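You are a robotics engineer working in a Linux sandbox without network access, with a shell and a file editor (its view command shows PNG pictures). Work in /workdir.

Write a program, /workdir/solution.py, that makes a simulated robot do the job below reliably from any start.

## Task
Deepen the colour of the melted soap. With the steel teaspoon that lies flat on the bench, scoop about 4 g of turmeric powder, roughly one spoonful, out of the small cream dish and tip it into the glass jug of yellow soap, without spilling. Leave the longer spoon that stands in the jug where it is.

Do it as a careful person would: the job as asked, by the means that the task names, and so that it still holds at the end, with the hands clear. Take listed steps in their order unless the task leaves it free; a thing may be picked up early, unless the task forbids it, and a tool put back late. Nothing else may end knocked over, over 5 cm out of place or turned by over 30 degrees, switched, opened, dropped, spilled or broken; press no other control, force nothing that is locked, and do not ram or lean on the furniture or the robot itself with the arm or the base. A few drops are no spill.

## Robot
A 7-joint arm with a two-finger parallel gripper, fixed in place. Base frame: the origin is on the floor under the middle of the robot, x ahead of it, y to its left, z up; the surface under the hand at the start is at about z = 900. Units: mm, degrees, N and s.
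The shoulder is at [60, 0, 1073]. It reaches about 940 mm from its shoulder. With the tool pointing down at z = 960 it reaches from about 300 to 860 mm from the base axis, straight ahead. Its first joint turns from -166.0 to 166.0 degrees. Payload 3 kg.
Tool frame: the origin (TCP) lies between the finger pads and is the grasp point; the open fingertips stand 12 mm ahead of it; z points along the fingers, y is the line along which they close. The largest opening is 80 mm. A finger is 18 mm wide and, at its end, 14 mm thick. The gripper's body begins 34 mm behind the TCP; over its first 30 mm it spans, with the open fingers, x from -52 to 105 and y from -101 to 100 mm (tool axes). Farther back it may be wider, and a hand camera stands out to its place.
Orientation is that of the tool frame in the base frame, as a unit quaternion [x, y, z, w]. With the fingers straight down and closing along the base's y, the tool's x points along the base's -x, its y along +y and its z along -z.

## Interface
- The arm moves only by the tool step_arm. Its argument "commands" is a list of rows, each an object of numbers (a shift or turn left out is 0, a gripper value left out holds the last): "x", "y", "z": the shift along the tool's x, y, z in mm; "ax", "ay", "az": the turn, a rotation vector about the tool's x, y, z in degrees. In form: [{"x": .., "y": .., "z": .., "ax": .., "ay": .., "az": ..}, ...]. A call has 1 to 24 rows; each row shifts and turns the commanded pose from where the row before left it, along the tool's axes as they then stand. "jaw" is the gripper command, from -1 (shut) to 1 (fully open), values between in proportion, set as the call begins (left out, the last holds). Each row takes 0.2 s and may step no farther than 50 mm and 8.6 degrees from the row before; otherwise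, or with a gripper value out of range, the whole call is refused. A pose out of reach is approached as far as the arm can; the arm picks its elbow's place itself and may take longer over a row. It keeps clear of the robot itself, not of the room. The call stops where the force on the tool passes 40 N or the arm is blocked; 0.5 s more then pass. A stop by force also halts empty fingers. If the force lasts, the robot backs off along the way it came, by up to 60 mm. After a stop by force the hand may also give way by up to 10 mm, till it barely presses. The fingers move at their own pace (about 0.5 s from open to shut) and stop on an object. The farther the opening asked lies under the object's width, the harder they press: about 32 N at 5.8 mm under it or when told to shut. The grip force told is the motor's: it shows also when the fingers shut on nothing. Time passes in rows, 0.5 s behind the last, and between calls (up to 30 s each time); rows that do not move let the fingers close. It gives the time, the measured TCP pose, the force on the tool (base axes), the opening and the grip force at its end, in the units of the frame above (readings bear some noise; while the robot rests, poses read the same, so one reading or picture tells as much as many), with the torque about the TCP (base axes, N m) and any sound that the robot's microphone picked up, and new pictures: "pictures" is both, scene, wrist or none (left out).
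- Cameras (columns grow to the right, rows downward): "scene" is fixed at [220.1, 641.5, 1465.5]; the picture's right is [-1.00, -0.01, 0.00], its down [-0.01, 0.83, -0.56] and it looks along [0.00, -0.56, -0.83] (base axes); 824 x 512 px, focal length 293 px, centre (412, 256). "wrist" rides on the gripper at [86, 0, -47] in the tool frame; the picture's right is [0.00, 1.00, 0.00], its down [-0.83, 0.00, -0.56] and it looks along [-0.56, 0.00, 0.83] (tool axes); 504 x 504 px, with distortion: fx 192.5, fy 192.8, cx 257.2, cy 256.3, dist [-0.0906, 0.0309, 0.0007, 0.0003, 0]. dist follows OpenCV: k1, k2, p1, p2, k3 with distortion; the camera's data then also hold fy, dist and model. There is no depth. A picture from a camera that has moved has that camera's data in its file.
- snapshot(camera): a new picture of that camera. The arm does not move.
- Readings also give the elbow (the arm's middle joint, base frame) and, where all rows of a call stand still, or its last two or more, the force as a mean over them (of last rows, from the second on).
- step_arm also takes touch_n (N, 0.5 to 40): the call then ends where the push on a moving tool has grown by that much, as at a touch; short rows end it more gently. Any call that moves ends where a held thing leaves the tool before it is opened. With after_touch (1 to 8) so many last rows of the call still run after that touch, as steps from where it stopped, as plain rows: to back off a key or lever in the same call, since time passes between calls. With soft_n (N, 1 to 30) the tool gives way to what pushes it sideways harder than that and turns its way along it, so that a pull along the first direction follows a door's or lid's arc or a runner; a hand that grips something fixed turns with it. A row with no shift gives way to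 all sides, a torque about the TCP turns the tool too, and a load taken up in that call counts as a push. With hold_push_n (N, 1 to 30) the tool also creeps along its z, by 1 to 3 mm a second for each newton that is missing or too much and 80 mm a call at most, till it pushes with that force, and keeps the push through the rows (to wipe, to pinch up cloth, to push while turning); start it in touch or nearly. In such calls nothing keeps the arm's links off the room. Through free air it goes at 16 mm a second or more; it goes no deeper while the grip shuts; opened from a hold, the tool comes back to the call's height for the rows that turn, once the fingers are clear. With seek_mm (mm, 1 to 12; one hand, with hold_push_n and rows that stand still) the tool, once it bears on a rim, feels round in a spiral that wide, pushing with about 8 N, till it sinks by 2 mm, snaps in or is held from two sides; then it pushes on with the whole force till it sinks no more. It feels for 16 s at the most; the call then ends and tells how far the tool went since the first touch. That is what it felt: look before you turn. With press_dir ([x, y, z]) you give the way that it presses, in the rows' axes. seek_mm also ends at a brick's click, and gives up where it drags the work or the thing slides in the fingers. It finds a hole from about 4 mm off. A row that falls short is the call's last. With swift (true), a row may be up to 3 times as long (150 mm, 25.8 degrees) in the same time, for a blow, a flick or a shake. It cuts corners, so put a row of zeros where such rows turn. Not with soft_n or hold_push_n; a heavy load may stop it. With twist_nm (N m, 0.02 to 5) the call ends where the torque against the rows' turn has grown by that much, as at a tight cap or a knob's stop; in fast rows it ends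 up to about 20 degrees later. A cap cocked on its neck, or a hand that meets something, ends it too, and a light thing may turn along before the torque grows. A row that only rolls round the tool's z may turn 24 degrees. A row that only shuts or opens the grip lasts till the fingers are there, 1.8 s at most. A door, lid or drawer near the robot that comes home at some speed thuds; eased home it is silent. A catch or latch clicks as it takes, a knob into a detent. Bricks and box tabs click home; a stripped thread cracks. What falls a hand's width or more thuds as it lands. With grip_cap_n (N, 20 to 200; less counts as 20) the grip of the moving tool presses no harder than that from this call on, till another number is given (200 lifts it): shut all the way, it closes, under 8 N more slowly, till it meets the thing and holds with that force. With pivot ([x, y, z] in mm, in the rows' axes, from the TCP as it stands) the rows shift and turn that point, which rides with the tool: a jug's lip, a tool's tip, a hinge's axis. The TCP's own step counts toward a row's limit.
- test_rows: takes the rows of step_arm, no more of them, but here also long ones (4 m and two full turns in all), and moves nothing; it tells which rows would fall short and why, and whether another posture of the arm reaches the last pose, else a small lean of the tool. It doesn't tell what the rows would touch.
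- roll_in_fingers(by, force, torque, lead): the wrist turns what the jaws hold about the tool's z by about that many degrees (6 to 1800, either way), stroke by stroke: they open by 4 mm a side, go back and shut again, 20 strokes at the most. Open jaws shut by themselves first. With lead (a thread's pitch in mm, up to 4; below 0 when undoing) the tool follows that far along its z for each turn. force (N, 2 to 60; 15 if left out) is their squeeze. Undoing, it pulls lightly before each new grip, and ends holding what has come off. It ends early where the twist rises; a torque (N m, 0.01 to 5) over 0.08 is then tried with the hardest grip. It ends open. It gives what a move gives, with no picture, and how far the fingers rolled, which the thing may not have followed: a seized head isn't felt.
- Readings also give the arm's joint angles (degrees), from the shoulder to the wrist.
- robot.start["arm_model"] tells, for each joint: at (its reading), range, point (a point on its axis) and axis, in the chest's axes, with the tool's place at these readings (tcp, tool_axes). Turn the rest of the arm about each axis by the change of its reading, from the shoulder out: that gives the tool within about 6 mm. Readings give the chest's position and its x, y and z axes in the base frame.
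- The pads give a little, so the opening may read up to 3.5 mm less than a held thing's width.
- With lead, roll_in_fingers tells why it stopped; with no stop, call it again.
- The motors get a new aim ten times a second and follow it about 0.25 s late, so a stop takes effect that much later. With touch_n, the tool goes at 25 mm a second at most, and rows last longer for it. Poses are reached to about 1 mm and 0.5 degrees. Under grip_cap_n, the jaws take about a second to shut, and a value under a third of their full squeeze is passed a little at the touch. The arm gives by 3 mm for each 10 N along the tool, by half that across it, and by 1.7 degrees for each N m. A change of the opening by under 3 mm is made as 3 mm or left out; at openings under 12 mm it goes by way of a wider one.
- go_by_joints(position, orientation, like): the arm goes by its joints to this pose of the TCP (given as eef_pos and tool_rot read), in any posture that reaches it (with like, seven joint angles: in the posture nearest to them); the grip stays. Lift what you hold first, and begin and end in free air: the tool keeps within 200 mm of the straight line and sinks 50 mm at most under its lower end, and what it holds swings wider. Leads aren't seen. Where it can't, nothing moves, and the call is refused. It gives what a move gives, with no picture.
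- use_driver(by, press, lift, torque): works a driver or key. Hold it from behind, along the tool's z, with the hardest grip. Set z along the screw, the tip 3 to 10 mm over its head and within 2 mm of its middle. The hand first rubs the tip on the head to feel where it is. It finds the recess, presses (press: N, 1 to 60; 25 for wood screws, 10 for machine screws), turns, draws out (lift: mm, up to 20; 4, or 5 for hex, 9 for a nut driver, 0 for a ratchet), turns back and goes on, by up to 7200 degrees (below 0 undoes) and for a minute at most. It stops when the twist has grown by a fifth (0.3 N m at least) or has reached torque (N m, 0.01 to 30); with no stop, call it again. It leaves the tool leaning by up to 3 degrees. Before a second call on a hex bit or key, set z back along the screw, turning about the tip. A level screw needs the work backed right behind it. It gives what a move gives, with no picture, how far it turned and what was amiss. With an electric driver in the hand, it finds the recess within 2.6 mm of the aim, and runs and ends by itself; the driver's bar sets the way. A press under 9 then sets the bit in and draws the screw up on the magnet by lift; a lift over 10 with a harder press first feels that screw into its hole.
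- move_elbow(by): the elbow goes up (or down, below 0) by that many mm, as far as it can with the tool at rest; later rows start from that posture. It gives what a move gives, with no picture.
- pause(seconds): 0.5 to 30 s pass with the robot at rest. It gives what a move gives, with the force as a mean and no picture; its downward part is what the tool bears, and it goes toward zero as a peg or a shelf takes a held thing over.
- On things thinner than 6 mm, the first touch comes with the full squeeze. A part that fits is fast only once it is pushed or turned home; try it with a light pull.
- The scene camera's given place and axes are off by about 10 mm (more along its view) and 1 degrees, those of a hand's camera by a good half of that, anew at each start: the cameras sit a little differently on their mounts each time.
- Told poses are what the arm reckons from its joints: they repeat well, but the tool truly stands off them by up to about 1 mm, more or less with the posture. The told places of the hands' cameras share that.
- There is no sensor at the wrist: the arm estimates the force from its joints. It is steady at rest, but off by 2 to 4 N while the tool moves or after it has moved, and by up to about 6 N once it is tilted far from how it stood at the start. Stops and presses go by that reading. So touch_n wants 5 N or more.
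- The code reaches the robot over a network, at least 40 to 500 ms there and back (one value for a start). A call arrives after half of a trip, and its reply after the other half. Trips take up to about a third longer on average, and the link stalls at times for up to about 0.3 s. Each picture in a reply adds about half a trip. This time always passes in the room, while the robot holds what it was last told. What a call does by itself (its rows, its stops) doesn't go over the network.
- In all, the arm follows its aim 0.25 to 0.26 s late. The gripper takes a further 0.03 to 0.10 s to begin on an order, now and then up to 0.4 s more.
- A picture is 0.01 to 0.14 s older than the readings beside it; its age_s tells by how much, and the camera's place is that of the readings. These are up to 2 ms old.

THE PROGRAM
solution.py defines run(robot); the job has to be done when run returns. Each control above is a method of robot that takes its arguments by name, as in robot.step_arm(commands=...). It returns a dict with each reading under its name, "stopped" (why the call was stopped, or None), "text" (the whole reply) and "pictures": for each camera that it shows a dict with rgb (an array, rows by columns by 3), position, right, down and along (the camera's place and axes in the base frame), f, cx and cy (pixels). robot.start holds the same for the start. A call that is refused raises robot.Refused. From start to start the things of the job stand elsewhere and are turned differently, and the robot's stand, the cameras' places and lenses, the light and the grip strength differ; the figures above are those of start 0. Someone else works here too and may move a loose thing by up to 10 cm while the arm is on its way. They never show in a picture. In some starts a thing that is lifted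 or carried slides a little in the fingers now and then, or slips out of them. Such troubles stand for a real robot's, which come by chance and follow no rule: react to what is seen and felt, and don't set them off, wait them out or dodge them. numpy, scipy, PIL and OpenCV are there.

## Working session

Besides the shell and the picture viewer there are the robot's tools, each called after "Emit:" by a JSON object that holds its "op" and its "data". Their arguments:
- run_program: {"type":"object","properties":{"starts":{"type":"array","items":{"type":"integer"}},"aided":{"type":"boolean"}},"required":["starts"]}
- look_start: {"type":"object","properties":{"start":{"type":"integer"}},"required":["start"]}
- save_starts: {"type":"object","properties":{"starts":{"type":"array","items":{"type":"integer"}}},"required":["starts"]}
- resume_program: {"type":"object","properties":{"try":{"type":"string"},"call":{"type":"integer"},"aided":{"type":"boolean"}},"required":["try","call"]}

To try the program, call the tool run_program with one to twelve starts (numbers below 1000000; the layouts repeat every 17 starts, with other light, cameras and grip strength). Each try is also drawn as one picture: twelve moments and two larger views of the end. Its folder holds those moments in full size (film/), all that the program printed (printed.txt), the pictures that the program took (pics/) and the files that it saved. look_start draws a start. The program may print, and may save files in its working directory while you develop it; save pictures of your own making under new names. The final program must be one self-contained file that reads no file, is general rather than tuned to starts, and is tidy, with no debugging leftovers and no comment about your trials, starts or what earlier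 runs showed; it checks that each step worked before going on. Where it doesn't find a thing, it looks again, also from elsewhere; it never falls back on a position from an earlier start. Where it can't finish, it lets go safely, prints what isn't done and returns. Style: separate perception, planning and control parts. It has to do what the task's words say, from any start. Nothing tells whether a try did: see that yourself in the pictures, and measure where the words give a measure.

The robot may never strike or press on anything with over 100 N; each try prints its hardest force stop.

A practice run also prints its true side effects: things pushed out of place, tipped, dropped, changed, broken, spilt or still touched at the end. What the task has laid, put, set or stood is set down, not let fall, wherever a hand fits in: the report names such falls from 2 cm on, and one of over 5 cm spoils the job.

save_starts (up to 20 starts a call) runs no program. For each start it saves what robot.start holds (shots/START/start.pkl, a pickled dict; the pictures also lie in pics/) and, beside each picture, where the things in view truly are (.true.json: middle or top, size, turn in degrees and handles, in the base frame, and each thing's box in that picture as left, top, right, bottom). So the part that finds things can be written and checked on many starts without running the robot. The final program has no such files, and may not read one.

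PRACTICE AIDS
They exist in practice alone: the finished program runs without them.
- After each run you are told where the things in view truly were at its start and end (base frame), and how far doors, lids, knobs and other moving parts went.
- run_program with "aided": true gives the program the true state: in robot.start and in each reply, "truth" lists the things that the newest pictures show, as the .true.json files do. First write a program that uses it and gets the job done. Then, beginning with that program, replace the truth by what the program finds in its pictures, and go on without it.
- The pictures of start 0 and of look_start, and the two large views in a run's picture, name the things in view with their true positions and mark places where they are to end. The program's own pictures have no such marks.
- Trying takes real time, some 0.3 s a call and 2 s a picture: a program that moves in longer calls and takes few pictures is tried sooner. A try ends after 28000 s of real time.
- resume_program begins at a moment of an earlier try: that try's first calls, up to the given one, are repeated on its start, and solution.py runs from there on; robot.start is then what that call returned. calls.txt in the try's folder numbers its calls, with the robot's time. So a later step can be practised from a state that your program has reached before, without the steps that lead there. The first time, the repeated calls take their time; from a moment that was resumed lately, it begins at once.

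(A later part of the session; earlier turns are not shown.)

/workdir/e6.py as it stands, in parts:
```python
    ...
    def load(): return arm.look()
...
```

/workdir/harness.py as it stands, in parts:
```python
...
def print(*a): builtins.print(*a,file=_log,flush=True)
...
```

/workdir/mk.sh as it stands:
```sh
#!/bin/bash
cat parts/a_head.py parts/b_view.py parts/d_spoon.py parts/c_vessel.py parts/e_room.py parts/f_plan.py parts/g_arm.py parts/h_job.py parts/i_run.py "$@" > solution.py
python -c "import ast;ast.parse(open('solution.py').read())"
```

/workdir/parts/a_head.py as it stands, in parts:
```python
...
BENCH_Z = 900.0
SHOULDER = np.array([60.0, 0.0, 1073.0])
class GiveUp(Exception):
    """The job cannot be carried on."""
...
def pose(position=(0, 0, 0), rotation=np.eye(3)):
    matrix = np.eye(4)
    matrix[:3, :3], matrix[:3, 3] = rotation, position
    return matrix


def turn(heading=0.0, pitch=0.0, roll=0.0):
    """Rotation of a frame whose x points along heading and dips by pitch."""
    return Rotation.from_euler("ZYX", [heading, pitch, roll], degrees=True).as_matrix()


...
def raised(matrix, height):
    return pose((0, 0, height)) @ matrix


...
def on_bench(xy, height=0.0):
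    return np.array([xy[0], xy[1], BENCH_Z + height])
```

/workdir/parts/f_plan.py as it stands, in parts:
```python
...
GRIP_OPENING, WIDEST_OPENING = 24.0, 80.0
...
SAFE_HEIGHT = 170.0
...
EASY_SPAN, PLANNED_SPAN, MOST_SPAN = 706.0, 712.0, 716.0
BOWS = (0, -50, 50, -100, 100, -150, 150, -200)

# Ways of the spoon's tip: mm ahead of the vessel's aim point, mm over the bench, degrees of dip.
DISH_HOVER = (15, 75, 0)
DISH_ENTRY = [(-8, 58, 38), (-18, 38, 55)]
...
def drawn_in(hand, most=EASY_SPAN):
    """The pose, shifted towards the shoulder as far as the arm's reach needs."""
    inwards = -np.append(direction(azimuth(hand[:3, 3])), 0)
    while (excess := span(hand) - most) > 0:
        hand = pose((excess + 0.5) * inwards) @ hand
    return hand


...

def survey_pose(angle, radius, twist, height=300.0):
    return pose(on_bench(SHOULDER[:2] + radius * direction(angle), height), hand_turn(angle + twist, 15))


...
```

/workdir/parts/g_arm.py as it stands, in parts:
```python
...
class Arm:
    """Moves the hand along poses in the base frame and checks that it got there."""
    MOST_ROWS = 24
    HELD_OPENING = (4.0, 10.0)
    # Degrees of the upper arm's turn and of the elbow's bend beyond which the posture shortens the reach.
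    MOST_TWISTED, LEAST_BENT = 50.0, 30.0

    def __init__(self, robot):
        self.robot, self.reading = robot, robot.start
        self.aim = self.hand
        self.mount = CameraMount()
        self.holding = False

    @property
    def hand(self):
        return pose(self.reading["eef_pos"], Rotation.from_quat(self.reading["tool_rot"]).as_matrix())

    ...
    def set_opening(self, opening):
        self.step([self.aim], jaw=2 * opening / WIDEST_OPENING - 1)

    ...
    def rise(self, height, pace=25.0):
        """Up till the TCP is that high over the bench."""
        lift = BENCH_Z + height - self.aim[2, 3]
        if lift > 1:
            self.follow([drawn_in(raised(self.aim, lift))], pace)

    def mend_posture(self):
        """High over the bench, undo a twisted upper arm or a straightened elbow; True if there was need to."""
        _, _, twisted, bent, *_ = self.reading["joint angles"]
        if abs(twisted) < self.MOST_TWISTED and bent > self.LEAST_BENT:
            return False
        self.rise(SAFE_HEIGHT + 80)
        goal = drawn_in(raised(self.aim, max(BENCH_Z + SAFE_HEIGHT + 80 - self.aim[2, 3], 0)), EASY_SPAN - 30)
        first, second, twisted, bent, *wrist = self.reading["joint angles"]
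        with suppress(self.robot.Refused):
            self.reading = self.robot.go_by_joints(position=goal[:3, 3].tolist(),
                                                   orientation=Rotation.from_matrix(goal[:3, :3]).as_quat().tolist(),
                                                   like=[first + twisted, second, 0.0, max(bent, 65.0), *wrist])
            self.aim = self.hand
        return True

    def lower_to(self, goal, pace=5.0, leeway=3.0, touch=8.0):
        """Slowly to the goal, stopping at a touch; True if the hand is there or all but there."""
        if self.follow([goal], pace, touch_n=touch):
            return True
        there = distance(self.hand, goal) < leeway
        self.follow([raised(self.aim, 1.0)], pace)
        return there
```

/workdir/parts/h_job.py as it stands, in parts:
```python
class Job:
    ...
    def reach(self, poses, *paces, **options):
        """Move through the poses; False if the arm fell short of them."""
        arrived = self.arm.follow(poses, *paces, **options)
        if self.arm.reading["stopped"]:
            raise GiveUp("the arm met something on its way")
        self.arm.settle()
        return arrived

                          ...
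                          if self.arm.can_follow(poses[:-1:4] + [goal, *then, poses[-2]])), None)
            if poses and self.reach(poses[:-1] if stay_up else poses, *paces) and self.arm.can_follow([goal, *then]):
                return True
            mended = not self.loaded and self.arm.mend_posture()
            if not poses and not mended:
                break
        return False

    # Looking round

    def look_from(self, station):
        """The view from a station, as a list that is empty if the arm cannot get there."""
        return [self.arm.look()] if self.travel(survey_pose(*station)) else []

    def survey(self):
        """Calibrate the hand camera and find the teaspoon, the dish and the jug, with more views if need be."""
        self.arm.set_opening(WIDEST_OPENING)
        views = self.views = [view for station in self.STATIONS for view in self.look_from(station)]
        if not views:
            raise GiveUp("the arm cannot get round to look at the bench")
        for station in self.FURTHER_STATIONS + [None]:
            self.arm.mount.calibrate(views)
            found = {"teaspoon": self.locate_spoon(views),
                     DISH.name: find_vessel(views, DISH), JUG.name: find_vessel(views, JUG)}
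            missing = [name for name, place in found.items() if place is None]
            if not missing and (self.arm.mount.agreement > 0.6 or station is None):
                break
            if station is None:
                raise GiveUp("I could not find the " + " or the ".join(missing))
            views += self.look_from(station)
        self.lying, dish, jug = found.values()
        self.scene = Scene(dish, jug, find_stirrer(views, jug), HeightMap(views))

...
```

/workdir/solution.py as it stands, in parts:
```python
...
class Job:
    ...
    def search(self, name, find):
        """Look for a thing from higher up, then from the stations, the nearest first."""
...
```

```bash
cd /workdir && cat > t30.py <<'EOF'
import pickle, glob, numpy as np
np.set_printoptions(precision=0, suppress=True, linewidth=200)
rows=[]
for f in glob.glob('shots/*/start.pkl'):
    s=pickle.load(open(f,'rb'))
    rows.append((s['eef_pos'][0], f.split('/')[1], s['eef_pos'], s['joint angles'], s['elbow'], s['pictures']['scene']['position']))
rows.sort()
print(len(rows))
for r in rows[:22]+rows[-4:]: print(r[1], int(r[1])%17, *[np.array(x) for x in r[2:]])
EOF
python3 t30.py; ls shots | sort -n | tr '\n' ' '
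```

```text
77
121 2 [-131.  467. 1187.] [ 87. -11.  23. 113.   4.  77. 109.] [  29.   13. 1398.] [ 218.  649. 1623.]
7 7 [-115.  471. 1144.] [ 84. -11.  25. 119.   5.  71. 106.] [  27.   15. 1398.] [ 396.  643. 1465.]
140 4 [-102.  474. 1141.] [ 59. -15.  46. 120.  12.  72. 100.] [  -5.    6. 1393.] [ 216.  646. 1617.]
14 14 [ -70.  503. 1247.] [ 26. -22.  65. 100.  19.  89.  89.] [ -48.   30. 1380.] [ 406. -636. 1635.]
156 3 [ -66.  387. 1168.] [ 90. -29.  15. 132.   7.  76. 101.] [  38.  -82. 1388.] [ 398.  643. 1625.]
5 5 [ -64.  497. 1181.] [ 48. -15.  50. 113.  12.  77.  94.] [  -8.   19. 1392.] [  51.  643. 1465.]
118 16 [ -55.  430. 1248.] [ 75. -23.  24. 114.   9.  87.  97.] [  15.  -41. 1394.] [ 401. -636. 1633.]
126 7 [ -49.  408. 1205.] [ 72. -28.  26. 124.  12.  82.  94.] [  -1.  -70. 1386.] [ 395.  643. 1466.]
11 11 [ -46.  480. 1230.] [ 44. -21.  49. 109.  15.  85.  90.] [ -26.    2. 1388.] [ 394.  648. 1624.]
105 3 [ -35.  484. 1237.] [ 48. -18.  45. 107.  12.  86.  91.] [ -11.    7. 1392.] [ 398. -637. 1630.]
108 6 [ -30.  398. 1228.] [ 72. -30.  24. 123.  12.  86.  91.] [  -1.  -78. 1384.] [ 217.  644. 1624.]
3 3 [ -27.  484. 1159.] [ 52. -18.  43. 119.  12.  74.  90.] [  -7.    5. 1393.] [ 396.  644. 1465.]
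136 0 [ -13.  444. 1219.] [ 51. -27.  39. 117.  16.  84.  85.] [ -34.  -34. 1384.] [ 219.  645. 1624.]
149 13 [ -12.  451. 1168.] [ 48. -27.  42. 124.  18.  77.  84.] [ -40.  -29. 1382.] [ 217.  643. 1465.]
132 13 [  -5.  413. 1200.] [ 53. -33.  36. 125.  19.  83.  82.] [ -48.  -64. 1374.] [ 217.  648. 1623.]
100 15 [   3.  486. 1140.] [ 50. -18.  42. 122.  12.  71.  87.] [  -6.    8. 1393.] [ 395.  644. 1465.]
1 1 [   6.  454. 1235.] [ 49. -25.  38. 114.  15.  86.  84.] [ -27.  -22. 1387.] [ 222.  642. 1625.]
152 16 [  24.  438. 1202.] [ 55. -27.  32. 122.  14.  82.  82.] [ -22.  -39. 1387.] [ 405. -487. 1632.]
10 10 [  34.  373. 1168.] [ 65. -37.  23. 136.  14.  79.  81.] [ -24. -104. 1371.] [ 219.  643. 1465.]
143 7 [  42.  386. 1182.] [ 64. -34.  23. 133.  13.  80.  80.] [ -20.  -90. 1376.] [ 397.  642. 1466.]
145 9 [  56.  432. 1189.] [ 64. -25.  22. 125.   9.  79.  82.] [   3.  -46. 1391.] [ 218.  645. 1464.]
16 16 [  79.  527. 1204.] [ 69.  -7.  18. 106.   2.  80.  86.] [  51.   47. 1396.] [ 396. -486. 1633.]
134 15 [ 472.  174. 1240.] [ 20. -20.   2. 115.   1.  85.  22.] [  31.   -8. 1398.] [  59.  646. 1627.]
144 8 [ 476. -222. 1212.] [-12. -17. -14. 115.  -4.  81. -24.] [  42.  -17. 1399.] [ 218.  638. 1468.]
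113 11 [ 488.  203. 1185.] [ 24. -16.   1. 119.   0.  77.  25.] [  53.   -1. 1400.] [ 396.  644. 1625.]
12 12 [ 526.   21. 1168.] [  2. -17.   1. 123.   0.  74.   2.] [  46.    1. 1399.] [ 220.  639. 1468.]
0 1 2 3 4 5 6 7 8 9 10 11 12 13 14 15 16 100 101 102 103 104 105 106 107 108 109 110 111 112 113 114 115 116 117 118 119 120 121 122 123 124 125 126 127 128 129 130 131 132 133 134 135 136 137 138 139 140 141 142 143 144 145 146 147 148 149 150 151 152 153 154 155 156 157 158 159 
```

```bash
cd /workdir && rm -rf parts_bak6 && cp -r parts parts_bak6 && python3 - <<'EOF'
import re
p='parts/f_plan.py'; s=open(p).read()
s=s.replace('''BOWS = (0, -50, 50, -100, 100, -150, 150, -200)
''','''BOWS = (0, -50, 50, -100, 100, -150, 150, -200)
# The robot's camera mast stands behind the shoulder; this track leads round its back to the front.
ROUND_THE_MAST = [(-250, 370), (-380, 200), (-330, 50), (-150, -30), (60, 0), (300, 0), (500, 0)]
''')
s=s.replace('''def survey_pose(''','''def ways_round_the_mast(start):
    """Ways for a hand whose forearm lies behind the mast, at several heights and turns of the hand."""
    side = np.sign(start[1, 3])
    for height, angle in product((460, 400, 520), (30, 0, 60)):
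        goals = [pose(on_bench((x, side * y), height), turn(side * angle) @ start[:3, :3]) for x, y in ROUND_THE_MAST]
        goals[0][2, 3] = (start[2, 3] + goals[1][2, 3]) / 2
        yield goals


def survey_pose(''')
open(p,'w').write(s)
p='parts/h_job.py'; s=open(p).read()
s=s.replace('''    # Looking round
''','''    def go_round_the_mast(self):
        """Free an arm that stands behind the mast, feeling the way as the room there has not been seen."""
        way = next(filter(self.arm.can_follow, ways_round_the_mast(self.arm.aim)), None)
        if way and self.arm.aim[0, 3] < SHOULDER[0]:
            self.reach(way[:3], 20, touch_n=20)
            self.reach(way[3:], 25)
            self.arm.mend_posture()

    # Looking round
''')
s=s.replace('''        if not views:
            raise GiveUp("the arm cannot get round''','''        if not views:
            self.go_round_the_mast()
            raise GiveUp("the arm cannot get round''')
open(p,'w').write(s)
EOF
./mk.sh dbg.py
```

```text
(no output)
```

Emit:
{"op": "run_program", "data": {"starts": [1082], "aided": true}}

```text
start 1082: the program ran to its end; ended at 197 s after 269 calls; force stops 0; side effects: none; picture: runs/055_start1082/film.png
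truly, at the start (base frame, mm): teaspoon middle [172.0, 556.0, 907.0], turned 177.0 degrees; small dish middle [175.0, 376.0, 916.0], turned 77.0 degrees; glass measuring jug middle [558.0, 461.0, 954.0], turned 152.0 degrees
truly, at the end (base frame, mm): teaspoon middle [172.0, 557.0, 907.0], turned 177.0 degrees; small dish middle [175.0, 376.0, 916.0], turned 77.0 degrees; glass measuring jug middle [558.0, 461.0, 954.0], turned 152.0 degrees; kitchen scale tare button middle [208.0, 675.0, 919.0], slid to -0.0 (shut 0.0, open 2.0); kitchen scale middle [230.0, 774.0, 909.0], turned -45.0 degrees; stirring spoon middle [567.0, 496.0, 965.0], turned -147.0 degrees
truly, parts that move: spray button slides from 0 (shut) to 6 (open) mm: -0 at the start, -0 to -0 on the way, -0 at the end; kitchen scale tare button slides from 0 (shut) to 2 (open) mm: -0 at the start, -0 to -0 on the way, -0 at the end; microwave time dial turns from 0 (shut) to 330 (open) degrees: 0 at the start, 0 to 0 on the way, 0 at the end
Stopped: the arm cannot get round to look at the bench.
```

```bash
cd /workdir && d=$(ls -d runs/*_start1082 | tail -1); cat $d/printed.txt; grep -v NOGO $d/log.txt | cut -c1-230 | head -90; grep -c NOGO $d/log.txt
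```

```text
Stopped: the arm cannot get round to look at the bench.
   step t0.9 n1 [ -91.   373.  1168.8] err [0.2 0.  0. ] o 79.9 F [0.3, -0.1, 0.1] j [ 35. -59.  51. 129.]   
mend_posture True [35.3, -58.6, 51.4, 129.0, 42.0, 94.9, 72.8] [-90.8, 373.0, 1168.8] None
mend_posture True [35.3, -58.6, 51.4, 129.0, 42.0, 94.9, 72.8] [-90.8, 373.0, 1168.8] None
mend_posture True [35.3, -58.6, 51.4, 129.0, 42.0, 94.9, 72.8] [-90.8, 373.0, 1168.8] None
mend_posture True [35.3, -58.6, 51.4, 129.0, 42.0, 94.9, 72.8] [-90.8, 373.0, 1168.8] None
mend_posture True [35.3, -58.6, 51.4, 129.0, 42.0, 94.9, 72.8] [-90.8, 373.0, 1168.8] None
mend_posture True [35.3, -58.6, 51.4, 129.0, 42.0, 94.9, 72.8] [-90.8, 373.0, 1168.8] None
mend_posture True [35.3, -58.6, 51.4, 129.0, 42.0, 94.9, 72.8] [-90.8, 373.0, 1168.8] None
mend_posture True [35.3, -58.6, 51.4, 129.0, 42.0, 94.9, 72.8] [-90.8, 373.0, 1168.8] None
mend_posture True [35.3, -58.6, 51.4, 129.0, 42.0, 94.9, 72.8] [-90.8, 373.0, 1168.8] None
mend_posture True [35.3, -58.6, 51.4, 129.0, 42.0, 94.9, 72.8] [-90.8, 373.0, 1168.8] None
mend_posture True [35.3, -58.6, 51.4, 129.0, 42.0, 94.9, 72.8] [-90.8, 373.0, 1168.8] None
mend_posture True [35.3, -58.6, 51.4, 129.0, 42.0, 94.9, 72.8] [-90.8, 373.0, 1168.8] None
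   step t75.9 n17 [-307.4  295.  1306.6] err [-0.1  0.3  0.5] o 79.9 F [4.3, -0.5, -0.2] j [ 36. -57.  53.  94.]   
   step t88.2 n17 [-330.   50. 1360.] err [0.8 0.5 0. ] o 79.9 F [0.2, 0.5, 0.2] j [ 59. -67.  37.  93.]   
   step t92.8 n19 [  75.6    0.  1360. ] err [-0.3 -0.1  0.2] o 79.9 F [-0.8, -0.2, 0.5] j [ 90. -76.  -2. 119.]   
   step t97.4 n19 [ 500.    0. 1360.] err [-0.9 -0.2  0.4] o 79.9 F [-0.2, -1.5, 1.8] j [119. -65. -41.  85.]   
mend_posture False [119.4, -65.3, -40.8, 85.3, -58.9, 136.0, 19.4] [499.1, -0.2, 1360.4] None
survey RAISED GiveUp('the arm cannot get round to look at the bench')
   step t98.5 n1 [ 499.5   -0.1 1360.2] err [-0.5 -0.3  0.2] o 79.9 F [-0.1, -1.5, 1.5] j [119. -65. -41.  85.]   
   step t101.2 n8 [ 581.6  139.8 1200. ] err [0.4 0.1 0.5] o 79.9 F [1.8, 0.0, 0.8] j [138. -67. -66.  83.]   
  look 0 lookfrom ('teasp', [172.0, 556.0, 907.0], 177.0, 0) ('small', [175.0, 376.0, 916.0], 77.0, 0)
   step t105.1 n10 [ 407.1  413.7 1200. ] err [ 0.4 -0.8 -0.1] o 79.9 F [1.8, 0.1, 0.5] j [164. -42. -84.  86.]   
  look 1 lookfrom ('teasp', [172.0, 556.0, 907.0], 177.0, 0) ('small', [175.0, 376.0, 916.0], 77.0, 0)
   step t109.5 n10 [ 107.1  537.9 1200. ] err [-0.3  0.1  1.2] o 79.9 F [2.6, 1.1, 0.8] j [148.  17. -73.  88.]   
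  look 2 lookfrom ('teasp', [172.0, 556.0, 907.0], 177.0, 0) ('small', [175.0, 376.0, 916.0], 77.0, 0)
   step t113.6 n11 [ 320.   450.3 1140. ] err [-0.6  0.8  0.5] o 79.9 F [0.6, 0.3, 2.8] j [134. -17. -63. 116.]   
  look 3 lookfrom ('teasp', [172.0, 556.0, 907.0], 177.0, 0) ('small', [175.0, 376.0, 916.0], 77.0, 0)
survey spoon [172.8 556.3 176.6  -1.2] dish [174.9 377. ] jug [540.4 470.5] stir 45 mount [ 3.1 -3.6 -6.3 -0.5 -0.2  0.2] 0.97
   step t117.6 n1 [ 319.6  450.8 1140.3] err [-0.2  0.4  0.2] o 24.3 F [0.9, 0.5, 2.2] j [134. -17. -63. 116.]   
   step t119.0 n3 [ 319.6  450.8 1150. ] err [ 0.3 -0.1  0. ] o 24.3 F [1.7, -0.2, 0.2] j [134. -17. -62. 115.]   
mend_posture True [79.0, -7.6, -13.1, 116.1, -17.7, 72.4, -83.3] [319.8, 451.0, 1149.5] None
   step t127.2 n22 [ 196.2  554.9 1070. ] err [-0.2 -1.1  0.9] o 24.3 F [0.6, -0.5, 0.0] j [ 80.   6.  -7. 112.]   
  look 4 approachspoon ('teasp', [172.0, 556.0, 907.0], 177.0, 0) ('small', [175.0, 376.0, 916.0], 77.0, 0)
   step t133.8 n7 [195.1 555.5 944.9] err [-0.2 -0.5  0.2] o 24.3 F [0.4, -0.4, 2.7] j [ 83.  15. -10. 119.]   
  look 5 approachspoon ('teasp', [172.0, 556.0, 907.0], 177.0, 0) ('small', [175.0, 376.0, 916.0], 77.0, 0)
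approach_spoon True [171.9 556.9 176.5  -2.9] mount [ 2.9 -3.5 -6.5 -0.5 -0.2  0.2]
   step t137.5 n9 [195.3 555.5 914.9] err [-1.1 -0.3  0.1] o 24.3 F [1.9, -0.3, 0.6] j [ 83.  18.  -9. 120.]   
   step t138.7 n1 [195.3 555.5 914.9] err [-1.2 -0.3 -0. ] o 6.2 F [1.9, -0.5, 0.8] j [ 83.  18.  -9. 120.]   
grip True 6.2
   step t140.5 n5 [195.3 555.5 949.9] err [-0.6 -0.3  0.3] o 6.2 F [0.8, -0.9, -0.4] j [ 83.  14. -10. 119.] in [19.5 -0.4 12.6]  
pick_up None
   step t144.5 n14 [153.2 532.  970.4] err [-0.1  0.  -0.2] o 5.9 F [1.2, -1.0, -0.7] j [ 84.  12.  -4. 117.] in [15.9 -0.6 13.8]  
   step t148.1 n14 [ 98.1 393.2 979.9] err [0.3 0.1 0.6] o 5.9 F [-1.1, 0.3, 0.3] j [ 89. -18.  -1. 152.] in [16.5  0.3 14.2]  
go_to_work twist 275 of [275, 265, 285, 255, 295, 245]
mend_posture False [89.1, -17.5, -0.9, 151.9, -15.9, 48.9, -68.9] [98.4, 393.3, 980.5] None
  look 6 hoveroverdish ('teasp', [117.0, 389.0, 970.0], -12.0, 6) ('small', [175.0, 376.0, 916.0], 77.0, 0)
measure_hold tip [-5.5  0.8 -9.2] ypr [ 0.1  5.6 -0.1] q0.89
sight [175.6 376.9]
   step t151.9 n9 [ 112.3  389.7 1014. ] err [ 0.5 -0.2  0.5] o 5.9 F [0.6, -0.2, 1.6] j [101. -22. -32. 150.] in [15.8 -0.5 13.7]  
  look 7 stroke ('teasp', [117.0, 389.0, 994.0], -12.0, 55) ('small', [175.0, 376.0, 916.0], 77.0, 0)
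follow_slide same
   step t158.2 n24 [112.8 389.6 942.7] err [ 0.1 -0.1  0.3] o 5.9 F [2.1, -2.0, -1.0] j [ 86. -11.   3. 152.] in [15.4  0.4 14. ]  
   step t159.8 n4 [109.9 390.2 956.2] err [-0.3 -0.7  0. ] o 5.9 F [3.0, -2.0, -0.8] j [ 87. -13.   4. 152.] in [15.6 -0.6 13.5]  
  look 8 stroke ('teasp', [129.0, 386.0, 950.0], -12.0, 7) ('small', [175.0, 376.0, 916.0], 77.0, 0)
powder_share 0.86
scoop None
   step t162.4 n7 [ 109.7  389.8 1052.2] err [-0.   0.1  0.8] o 5.9 F [1.2, -0.6, -0.2] j [ 90. -23.   2. 146.] in [15.3 -0.2 14.2]  
   step t167.0 n17 [ 473.9  508.3 1052.2] err [-0.1  0.3 -0.9] o 5.7 F [1.7, 2.1, 1.5] j [ 68.  25. -14.  89.] in [11.2  0.2 15. ]  
go_to_work twist 265 of [265, 275, 255, 285, 245, 105]
  look 9 hoveroverjug ('teasp', [484.0, 496.0, 1042.0], -51.0, 3) ('small', [175.0, 376.0, 916.0], 77.0, 0)
sight [540.7 471. ]
   step t172.8 n21 [ 513.2  461.3 1109. ] err [ 0.6  0.3 -0.9] o 5.7 F [-0.6, 1.7, 0.6] j [31. 24. -3. 95.] in [10.7 -0.1 15.2]  
   step t174.6 n5 [ 513.6  461.5 1108.5] err [0.1 0.3 0.3] o 5.7 F [0.0, -0.6, 1.7] j [30. 24. -3. 95.] in [10.5 -0.1 14.9]  
   step t178.2 n14 [ 474.2  508.7 1052.2] err [-0.2  1.2  0.5] o 5.7 F [3.1, 0.2, 3.7] j [ 69.  25. -14.  88.] in [10.4 -0.2 15.1]  
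  look 10 tipout ('teasp', [484.0, 497.0, 1043.0], -51.0, 5) ('small', [175.0, 376.0, 916.0], 77.0, 0)
measure_hold tip [-11.    0.1 -16.8] ypr [-0.  11.4  1.7] q0.61
powder_share 0.01
pour None
   step t186.4 n21 [189.4 555.9 954. ] err [-0.7 -0.8  0.9] o 5.4 F [1.5, 1.0, 0.9] j [ 85.  13. -12. 119.] in [ 5.6  0.4 15.4]  
  look 11 laydown ('teasp', [181.0, 555.0, 941.0], 177.0, 16) ('small', [175.0, 376.0, 916.0], 77.0, 0)
measure_hold tip [-16.8  -1.2 -25.3] ypr [-0.  16.6  0.5] q0.84
   step t190.2 n11 [180.7 556.4 915.2] err [ 0.1 -0.1  1.4] o 5.4 F [3.6, 0.3, 4.2] j [ 88.  17. -13. 120.] in [ 6.6  0.2 11.2]  
   step t191.8 n1 [180.7 556.4 915.2] err [-0.1 -0.2 -0.4] o 24.3 F [2.2, 2.4, 1.3] j [ 88.  17. -13. 120.]   
   step t194.0 n7 [ 180.7  556.4 1020. ] err [-0.4 -1.   0.3] o 24.3 F [3.6, -0.1, -1.1] j [ 88.   8. -14. 116.]   
lay_down None
   step t196.0 n6 [ 180.7  556.4 1120. ] err [ 0.2 -0.6  0.2] o 24.3 F [0.3, -1.8, 1.2] j [ 86.   3. -12. 107.]   
  look 12 search ('teasp', [172.0, 557.0, 907.0], 177.0, 0) ('small', [175.0, 376.0, 916.0], 77.0, 0)
search [171.7 557.4 176.8  -3.6  -0.   -0. ]
spoon_is_home True
193
```

```bash
cd /workdir && python3 - <<'EOF'
p='parts/g_arm.py'; s=open(p).read()
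old=s[s.index("    def mend_posture(self):"):s.index("    def lower_to(")]
new='''    def take_posture(self, goal, joints):
        """By the joints to the goal, in the posture nearest to the given one, if the arm finds a way there."""
        with suppress(self.robot.Refused):
            self.reading = self.robot.go_by_joints(position=goal[:3, 3].tolist(),
                                                   orientation=Rotation.from_matrix(goal[:3, :3]).as_quat().tolist(),
                                                   like=joints)
            self.aim = self.hand

    def mend_posture(self):
        """High over the bench, undo a twisted upper arm or a straightened elbow; True if there was need to."""
        _, _, twisted, bent, *_ = self.reading["joint angles"]
        if abs(twisted) < self.MOST_TWISTED and bent > self.LEAST_BENT:
            return False
        self.rise(SAFE_HEIGHT + 80)
        goal = drawn_in(raised(self.aim, max(BENCH_Z + SAFE_HEIGHT + 80 - self.aim[2, 3], 0)), EASY_SPAN - 30)
        first, second, twisted, bent, *wrist = self.reading["joint angles"]
        self.take_posture(goal, [first + twisted, second, 0.0, max(bent, 65.0), *wrist])
        return True

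'''
s=s.replace(old,new)
s=s.replace('''    MOST_TWISTED, LEAST_BENT = 50.0, 30.0
''','''    MOST_TWISTED, LEAST_BENT = 50.0, 30.0
    FACING_FRONT = [0.0, 0.0, 0.0, 90.0, 0.0, 90.0, 0.0]
''')
open(p,'w').write(s)
p='parts/h_job.py'; s=open(p).read()
old=s[s.index("    def go_round_the_mast(self):"):s.index("    # Looking round")]
new='''    def go_round_the_mast(self):
        """Free an arm that stands behind the mast, feeling the way where the room has not been seen."""
        way = next(filter(self.arm.can_follow, ways_round_the_mast(self.arm.aim)), None)
        if way and self.reach(way[:3], 20, touch_n=20) and self.reach(way[3:], 25):
            self.arm.take_posture(way[-1], Arm.FACING_FRONT)

'''
s=s.replace(old,new)
old=s[s.index("    def survey(self):"):s.index("        for station in self.FURTHER_STATIONS + [None]:")]
new='''    def first_views(self):
        """The views from the stations, after going round the mast if that bars the way to all of them."""
        for last_try in (False, True):
            views = [view for station in self.STATIONS for view in self.look_from(station)]
            if views:
                return views
            if not last_try and self.arm.aim[0, 3] < SHOULDER[0]:
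                self.go_round_the_mast()
        raise GiveUp("the arm cannot get round to look at the bench")

    def survey(self):
        """Calibrate the hand camera and find the teaspoon, the dish and the jug, with more views if need be."""
        self.arm.set_opening(WIDEST_OPENING)
        views = self.views = self.first_views()
'''
s=s.replace(old,new)
open(p,'w').write(s)
EOF
./mk.sh dbg.py; diff -r parts_bak6 parts
```

```text
diff -r parts_bak6/f_plan.py parts/f_plan.py
18a19,20
> # The robot's camera mast stands behind the shoulder; this track leads round its back to the front.
> ROUND_THE_MAST = [(-250, 370), (-380, 200), (-330, 50), (-150, -30), (60, 0), (300, 0), (500, 0)]
173a176,184
> 
> 
> def ways_round_the_mast(start):
>     """Ways for a hand whose forearm lies behind the mast, at several heights and turns of the hand."""
>     side = np.sign(start[1, 3])
>     for height, angle in product((460, 400, 520), (30, 0, 60)):
>         goals = [pose(on_bench((x, side * y), height), turn(side * angle) @ start[:3, :3]) for x, y in ROUND_THE_MAST]
>         goals[0][2, 3] = (start[2, 3] + goals[1][2, 3]) / 2
>         yield goals
diff -r parts_bak6/g_arm.py parts/g_arm.py
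9a10
>     FACING_FRONT = [0.0, 0.0, 0.0, 90.0, 0.0, 90.0, 0.0]
99a101,108
>     def take_posture(self, goal, joints):
>         """By the joints to the goal, in the posture nearest to the given one, if the arm finds a way there."""
>         with suppress(self.robot.Refused):
>             self.reading = self.robot.go_by_joints(position=goal[:3, 3].tolist(),
>                                                    orientation=Rotation.from_matrix(goal[:3, :3]).as_quat().tolist(),
>                                                    like=joints)
>             self.aim = self.hand
> 
108,112c117
<         with suppress(self.robot.Refused):
<             self.reading = self.robot.go_by_joints(position=goal[:3, 3].tolist(),
<                                                    orientation=Rotation.from_matrix(goal[:3, :3]).as_quat().tolist(),
<                                                    like=[first + twisted, second, 0.0, max(bent, 65.0), *wrist])
<             self.aim = self.hand
---
>         self.take_posture(goal, [first + twisted, second, 0.0, max(bent, 65.0), *wrist])
diff -r parts_bak6/h_job.py parts/h_job.py
46a47,52
>     def go_round_the_mast(self):
>         """Free an arm that stands behind the mast, feeling the way where the room has not been seen."""
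>         way = next(filter(self.arm.can_follow, ways_round_the_mast(self.arm.aim)), None)
>         if way and self.reach(way[:3], 20, touch_n=20) and self.reach(way[3:], 25):
>             self.arm.take_posture(way[-1], Arm.FACING_FRONT)
> 
52a59,68
>     def first_views(self):
>         """The views from the stations, after going round the mast if that bars the way to all of them."""
>         for last_try in (False, True):
>             views = [view for station in self.STATIONS for view in self.look_from(station)]
>             if views:
>                 return views
>             if not last_try and self.arm.aim[0, 3] < SHOULDER[0]:
>                 self.go_round_the_mast()
>         raise GiveUp("the arm cannot get round to look at the bench")
> 
56,58c72
<         views = self.views = [view for station in self.STATIONS for view in self.look_from(station)]
<         if not views:
<             raise GiveUp("the arm cannot get round to look at the bench")
---
>         views = self.views = self.first_views()
```

Emit:
{"op": "run_program", "data": {"starts": [1082], "aided": true}}

```text
start 1082: the program ran to its end; ended at 305 s after 326 calls; force stops 0; side effects: none; picture: runs/056_start1082/film.png
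truly, at the start (base frame, mm): teaspoon middle [172.0, 556.0, 907.0], turned 177.0 degrees; small dish middle [175.0, 376.0, 916.0], turned 77.0 degrees; glass measuring jug middle [558.0, 461.0, 954.0], turned 152.0 degrees
truly, at the end (base frame, mm): teaspoon middle [172.0, 557.0, 907.0], turned 176.0 degrees; small dish middle [175.0, 376.0, 916.0], turned 77.0 degrees; glass measuring jug middle [558.0, 461.0, 954.0], turned 152.0 degrees; kitchen scale tare button middle [208.0, 675.0, 919.0], slid to -0.0 (shut 0.0, open 2.0); kitchen scale middle [230.0, 774.0, 909.0], turned -45.0 degrees; stirring spoon middle [567.0, 496.0, 965.0], turned -147.0 degrees
truly, parts that move: spray button slides from 0 (shut) to 6 (open) mm: -0 at the start, -0 to -0 on the way, -0 at the end; kitchen scale tare button slides from 0 (shut) to 2 (open) mm: -0 at the start, -0 to -0 on the way, -0 at the end; microwave time dial turns from 0 (shut) to 330 (open) degrees: 0 at the start, 0 to 0 on the way, 0 at the end
```

```bash
cd /workdir && d=$(ls -d runs/*_start1082 | tail -1); cat $d/printed.txt; grep -v NOGO $d/log.txt | grep -v 'mend_posture True .35' | cut -c1-200 | head -24; grep -c NOGO $d/log.txt; grep -n go_by $d/calls.txt | tail -3
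```

```text
   step t0.9 n1 [ -91.   373.  1168.8] err [0.2 0.  0. ] o 79.9 F [0.3, -0.1, 0.1] j [ 35. -59.  51. 129.]   
   step t75.9 n17 [-307.4  295.  1306.6] err [-0.2  0.   0.2] o 79.9 F [4.3, -0.4, -0.3] j [ 36. -57.  53.  94.]   
   step t88.2 n17 [-330.   50. 1360.] err [0.3 0.6 0.1] o 79.9 F [-0.2, -0.1, 0.1] j [ 60. -67.  37.  93.]   
   step t92.8 n19 [  75.5    0.  1360. ] err [ 0.5 -0.1  0.5] o 79.9 F [-0.3, 0.2, 0.3] j [ 90. -76.  -2. 119.]   
   step t97.4 n19 [ 500.    0. 1360.] err [0.2 0.2 0.8] o 79.9 F [0.5, -1.3, 1.8] j [120. -65. -41.  85.]   
   step t103.8 n8 [ 581.6  139.8 1200. ] err [-0.2 -0.5 -0.5] o 79.9 F [1.4, -1.1, 0.2] j [ 28.   7. -14.  89.]   
  look 0 lookfrom ('teasp', [172.0, 556.0, 907.0], 177.0, 0) ('small', [175.0, 376.0, 916.0], 77.0, 0)
   step t107.9 n10 [ 407.1  413.7 1200. ] err [-0.   0.1  0. ] o 79.9 F [2.1, -0.8, -0.1] j [45.  6.  5. 89.]   
  look 1 lookfrom ('teasp', [172.0, 556.0, 907.0], 177.0, 0) ('small', [175.0, 376.0, 916.0], 77.0, 0)
   step t111.8 n10 [ 107.1  537.9 1200. ] err [0.4 0.2 0.8] o 79.9 F [2.7, 0.2, 0.8] j [63.  7. 24. 89.]   
  look 2 lookfrom ('teasp', [172.0, 556.0, 907.0], 177.0, 0) ('small', [175.0, 376.0, 916.0], 77.0, 0)
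   step t115.9 n11 [ 320.   450.3 1140. ] err [ 0.2 -0.2 -0.1] o 79.9 F [1.2, -0.3, 1.4] j [ 50.  -8.  14. 118.]   
  look 3 lookfrom ('teasp', [172.0, 556.0, 907.0], 177.0, 0) ('small', [175.0, 376.0, 916.0], 77.0, 0)
survey spoon [172.8 556.2 176.5  -2.8] dish [174.9 377.1] jug [540.5 470.7] stir 45 mount [ 3.3 -3.3 -6.3 -0.5 -0.2  0.2] 0.97
   step t120.0 n1 [ 320.1  450.2 1139.9] err [-0.4  0.2  0.1] o 24.3 F [1.6, -0.8, 1.5] j [ 50.  -8.  14. 118.]   
mend_posture False [50.2, -7.6, 14.2, 117.5, -14.0, 70.2, -85.9] [319.7, 450.4, 1140.0] None
   step t125.5 n22 [ 196.2  554.8 1070. ] err [-1.7  0.6  0.3] o 24.3 F [1.1, 1.1, 1.0] j [ 62.   6.  12. 111.]   
  look 4 approachspoon ('teasp', [172.0, 556.0, 907.0], 177.0, 0) ('small', [175.0, 376.0, 916.0], 77.0, 0)
   step t132.3 n7 [195.4 555.6 944.9] err [-0.5 -0.   0.8] o 24.3 F [1.1, 1.2, 1.4] j [ 62.  15.  12. 119.]   
  look 5 approachspoon ('teasp', [172.0, 556.0, 907.0], 177.0, 0) ('small', [175.0, 376.0, 916.0], 77.0, 0)
approach_spoon True [172.1 557.  176.4  -3.5] mount [ 2.9 -3.3 -6.5 -0.5 -0.2  0.3]
   step t136.2 n9 [195.6 555.5 914.9] err [-0.7  0.4  0.4] o 24.3 F [0.2, -1.6, 2.4] j [ 62.  18.  12. 120.]   
   step t137.6 n1 [195.6 555.5 914.9] err [-0.6  0.5  0.7] o 6.2 F [-0.1, -1.6, 2.6] j [ 62.  18.  12. 120.]   
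grip True 6.2
192
199:199 101.1 s go_by_joints
```

```bash
cd /workdir && d=runs/056_start1082; cat $d/printed.txt; grep -v NOGO $d/log.txt | grep -v 'mend_posture True .35' | grep -v '^   step' | cut -c1-150 | sed -n 10,110p
```

```text
grip True 6.2
   SHORT t139.2 n5 [195.6 555.5 949.9] err [0.  0.3 0.1] o 0.0 F [0.8, 1.2, 0.4] j [ 61.  14.  13. 119.]  stopped in row 5: the held thing left the to
pick_up RAISED Dropped()
  look 6 search ('teasp', [176.0, 557.0, 907.0], 177.0, 0) ('small', [175.0, 376.0, 916.0], 77.0, 0)
search [176.1 558.1 176.7   0.4  -0.   -0. ]
spoon_is_home True
mend_posture False [59.4, 4.1, 13.6, 106.2, 11.4, 72.9, 73.2] [195.4, 555.7, 1119.4] None
  look 7 approachspoon ('teasp', [176.0, 557.0, 907.0], 177.0, 0) ('small', [175.0, 376.0, 916.0], 77.0, 0)
  look 8 approachspoon ('teasp', [176.0, 557.0, 907.0], 177.0, 0) ('small', [175.0, 376.0, 916.0], 77.0, 0)
approach_spoon True [176.  557.9 176.5  -3.8] mount [ 2.9 -3.3 -6.5 -0.5 -0.2  0.3]
grip True 6.2
pick_up None
   SHORT t161.5 n14 [155.5 532.7 970.4] err [33.9 23.4 61.1] o 0.0 F [3.3, 0.7, 0.9] j [ 58.  10.  17. 112.]  stopped in row 6: the held thing left th
go_to_work RAISED Dropped()
scoop RAISED Dropped()
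  look 9 search ('teasp', [284.0, 545.0, 908.0], -9.0, 176) ('small', [175.0, 376.0, 916.0], 77.0, 0)
search [283.6 546.  350.5 180.1   3.5  -1.5]
spoon_is_home False
mend_posture False [57.0, 6.2, 17.5, 103.0, 8.5, 77.3, 56.2] [189.5, 555.8, 1119.4] None
  look 10 approachspoon ('teasp', [284.0, 545.0, 908.0], -9.0, 176) ('small', [175.0, 376.0, 916.0], 77.0, 0)
  look 11 approachspoon ('teasp', [284.0, 545.0, 908.0], -9.0, 176) ('small', [175.0, 376.0, 916.0], 77.0, 0)
approach_spoon True [282.8 545.9 350.8 179.9] mount [ 3.4 -3.6 -6.3 -0.5 -0.2  0.2]
grip True 9.2
pick_up None
go_to_work twist 275 of [275, 295, 275, 285, 305, 265]
turn_over None
  look 12 search ('teasp', [224.0, 538.0, 907.0], 166.0, 13) ('small', [175.0, 376.0, 916.0], 77.0, 0)
search [223.3 537.9 166.3 -15.1   0.   -0. ]
spoon_is_home False
mend_posture False [43.3, 3.4, 21.9, 107.2, 4.7, 70.8, -103.7] [289.4, 524.4, 1120.0] None
  look 13 approachspoon ('teasp', [224.0, 538.0, 907.0], 166.0, 13) ('small', [175.0, 376.0, 916.0], 77.0, 0)
  look 14 approachspoon ('teasp', [224.0, 538.0, 907.0], 166.0, 13) ('small', [175.0, 376.0, 916.0], 77.0, 0)
approach_spoon True [223.4 538.5 166.1 -15.5] mount [ 3.  -3.4 -6.5 -0.5 -0.2  0.2]
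level_spoon None
  look 15 approachspoon ('teasp', [224.0, 539.0, 907.0], 166.0, 0) ('small', [175.0, 376.0, 916.0], 77.0, 0)
  look 16 approachspoon ('teasp', [224.0, 539.0, 907.0], 166.0, 0) ('small', [175.0, 376.0, 916.0], 77.0, 0)
approach_spoon True [224.  540.2 166.2  -3.1] mount [ 3.  -3.3 -6.5 -0.5 -0.2  0.3]
grip True 6.2
pick_up None
go_to_work twist 275 of [275, 265, 285, 255, 295, 245]
mend_posture False [67.0, -18.9, 21.7, 152.3, -6.9, 47.5, -75.7] [99.0, 393.2, 980.0] None
  look 17 hoveroverdish ('teasp', [120.0, 389.0, 971.0], -12.0, 3) ('small', [175.0, 376.0, 916.0], 77.0, 0)
measure_hold tip [-2.7  0.5 -3.1] ypr [-0.   1.8 -0.3] q0.90
sight [175.6 376.8]
  look 18 stroke ('teasp', [117.0, 389.0, 994.0], -12.0, 55) ('small', [175.0, 376.0, 916.0], 77.0, 0)
follow_slide same
  look 19 stroke ('teasp', [128.0, 386.0, 949.0], -12.0, 6) ('small', [175.0, 376.0, 916.0], 77.0, 0)
powder_share 0.84
scoop None
go_to_work twist 265 of [265, 275, 255, 245, 285, 235]
  look 20 hoveroverjug ('teasp', [485.0, 496.0, 1044.0], -50.0, 4) ('small', [175.0, 376.0, 916.0], 77.0, 0)
sight [540.6 471.3]
  look 21 tipout ('teasp', [484.0, 496.0, 1045.0], -50.0, 4) ('small', [175.0, 376.0, 916.0], 77.0, 0)
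measure_hold tip [-7.   0.4 -9. ] ypr [-0.   7.2 -0.4] q0.62
powder_share 0.00
pour None
  look 22 laydown ('teasp', [175.0, 556.0, 938.0], 177.0, 6) ('small', [175.0, 376.0, 916.0], 77.0, 0)
measure_hold tip [-6.4 -1.5 -6.7] ypr [-0.1  4.2 -0.5] q0.97
lay_down None
  look 23 search ('teasp', [172.0, 557.0, 907.0], 176.0, 0) ('small', [175.0, 376.0, 916.0], 77.0, 0)
search [171.6 558.1 176.   -4.2  -0.   -0. ]
spoon_is_home True
```

```bash
cd /workdir && ./mk.sh && md5sum solution.py && wc -l solution.py && awk 'length>120{print FILENAME": "FNR}' solution.py; python3 -m pyflakes solution.py 2>&1 | head; python3 - <<'EOF'
import ast,re
src=open('/workdir/solution.py').read(); t=ast.parse(src)
names=set()
for n in ast.walk(t):
    if isinstance(n,(ast.FunctionDef,ast.ClassDef)): names.add(n.name)
    if isinstance(n,ast.Name) and isinstance(n.ctx,ast.Store): names.add(n.id)
    if isinstance(n,ast.Attribute) and isinstance(n.ctx,ast.Store): names.add(n.attr)
    if isinstance(n,ast.alias): names.add(n.asname or n.name)
print('used once:',[n for n in sorted(names) if len(re.findall(r'\b'+re.escape(n)+r'\b',src))<2])
print([l for l in src.splitlines() if re.search(r'open\(|pickle|truth|\.json|debug|trial run|start \d',l)])
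EOF
rm -rf parts_bak7; cp -r parts parts_bak7
```

```text
7241ca460a93efed19e13a78f6a1ff6c  solution.py
1479 solution.py
python3.13: No module named pyflakes
used once: []
[]
```

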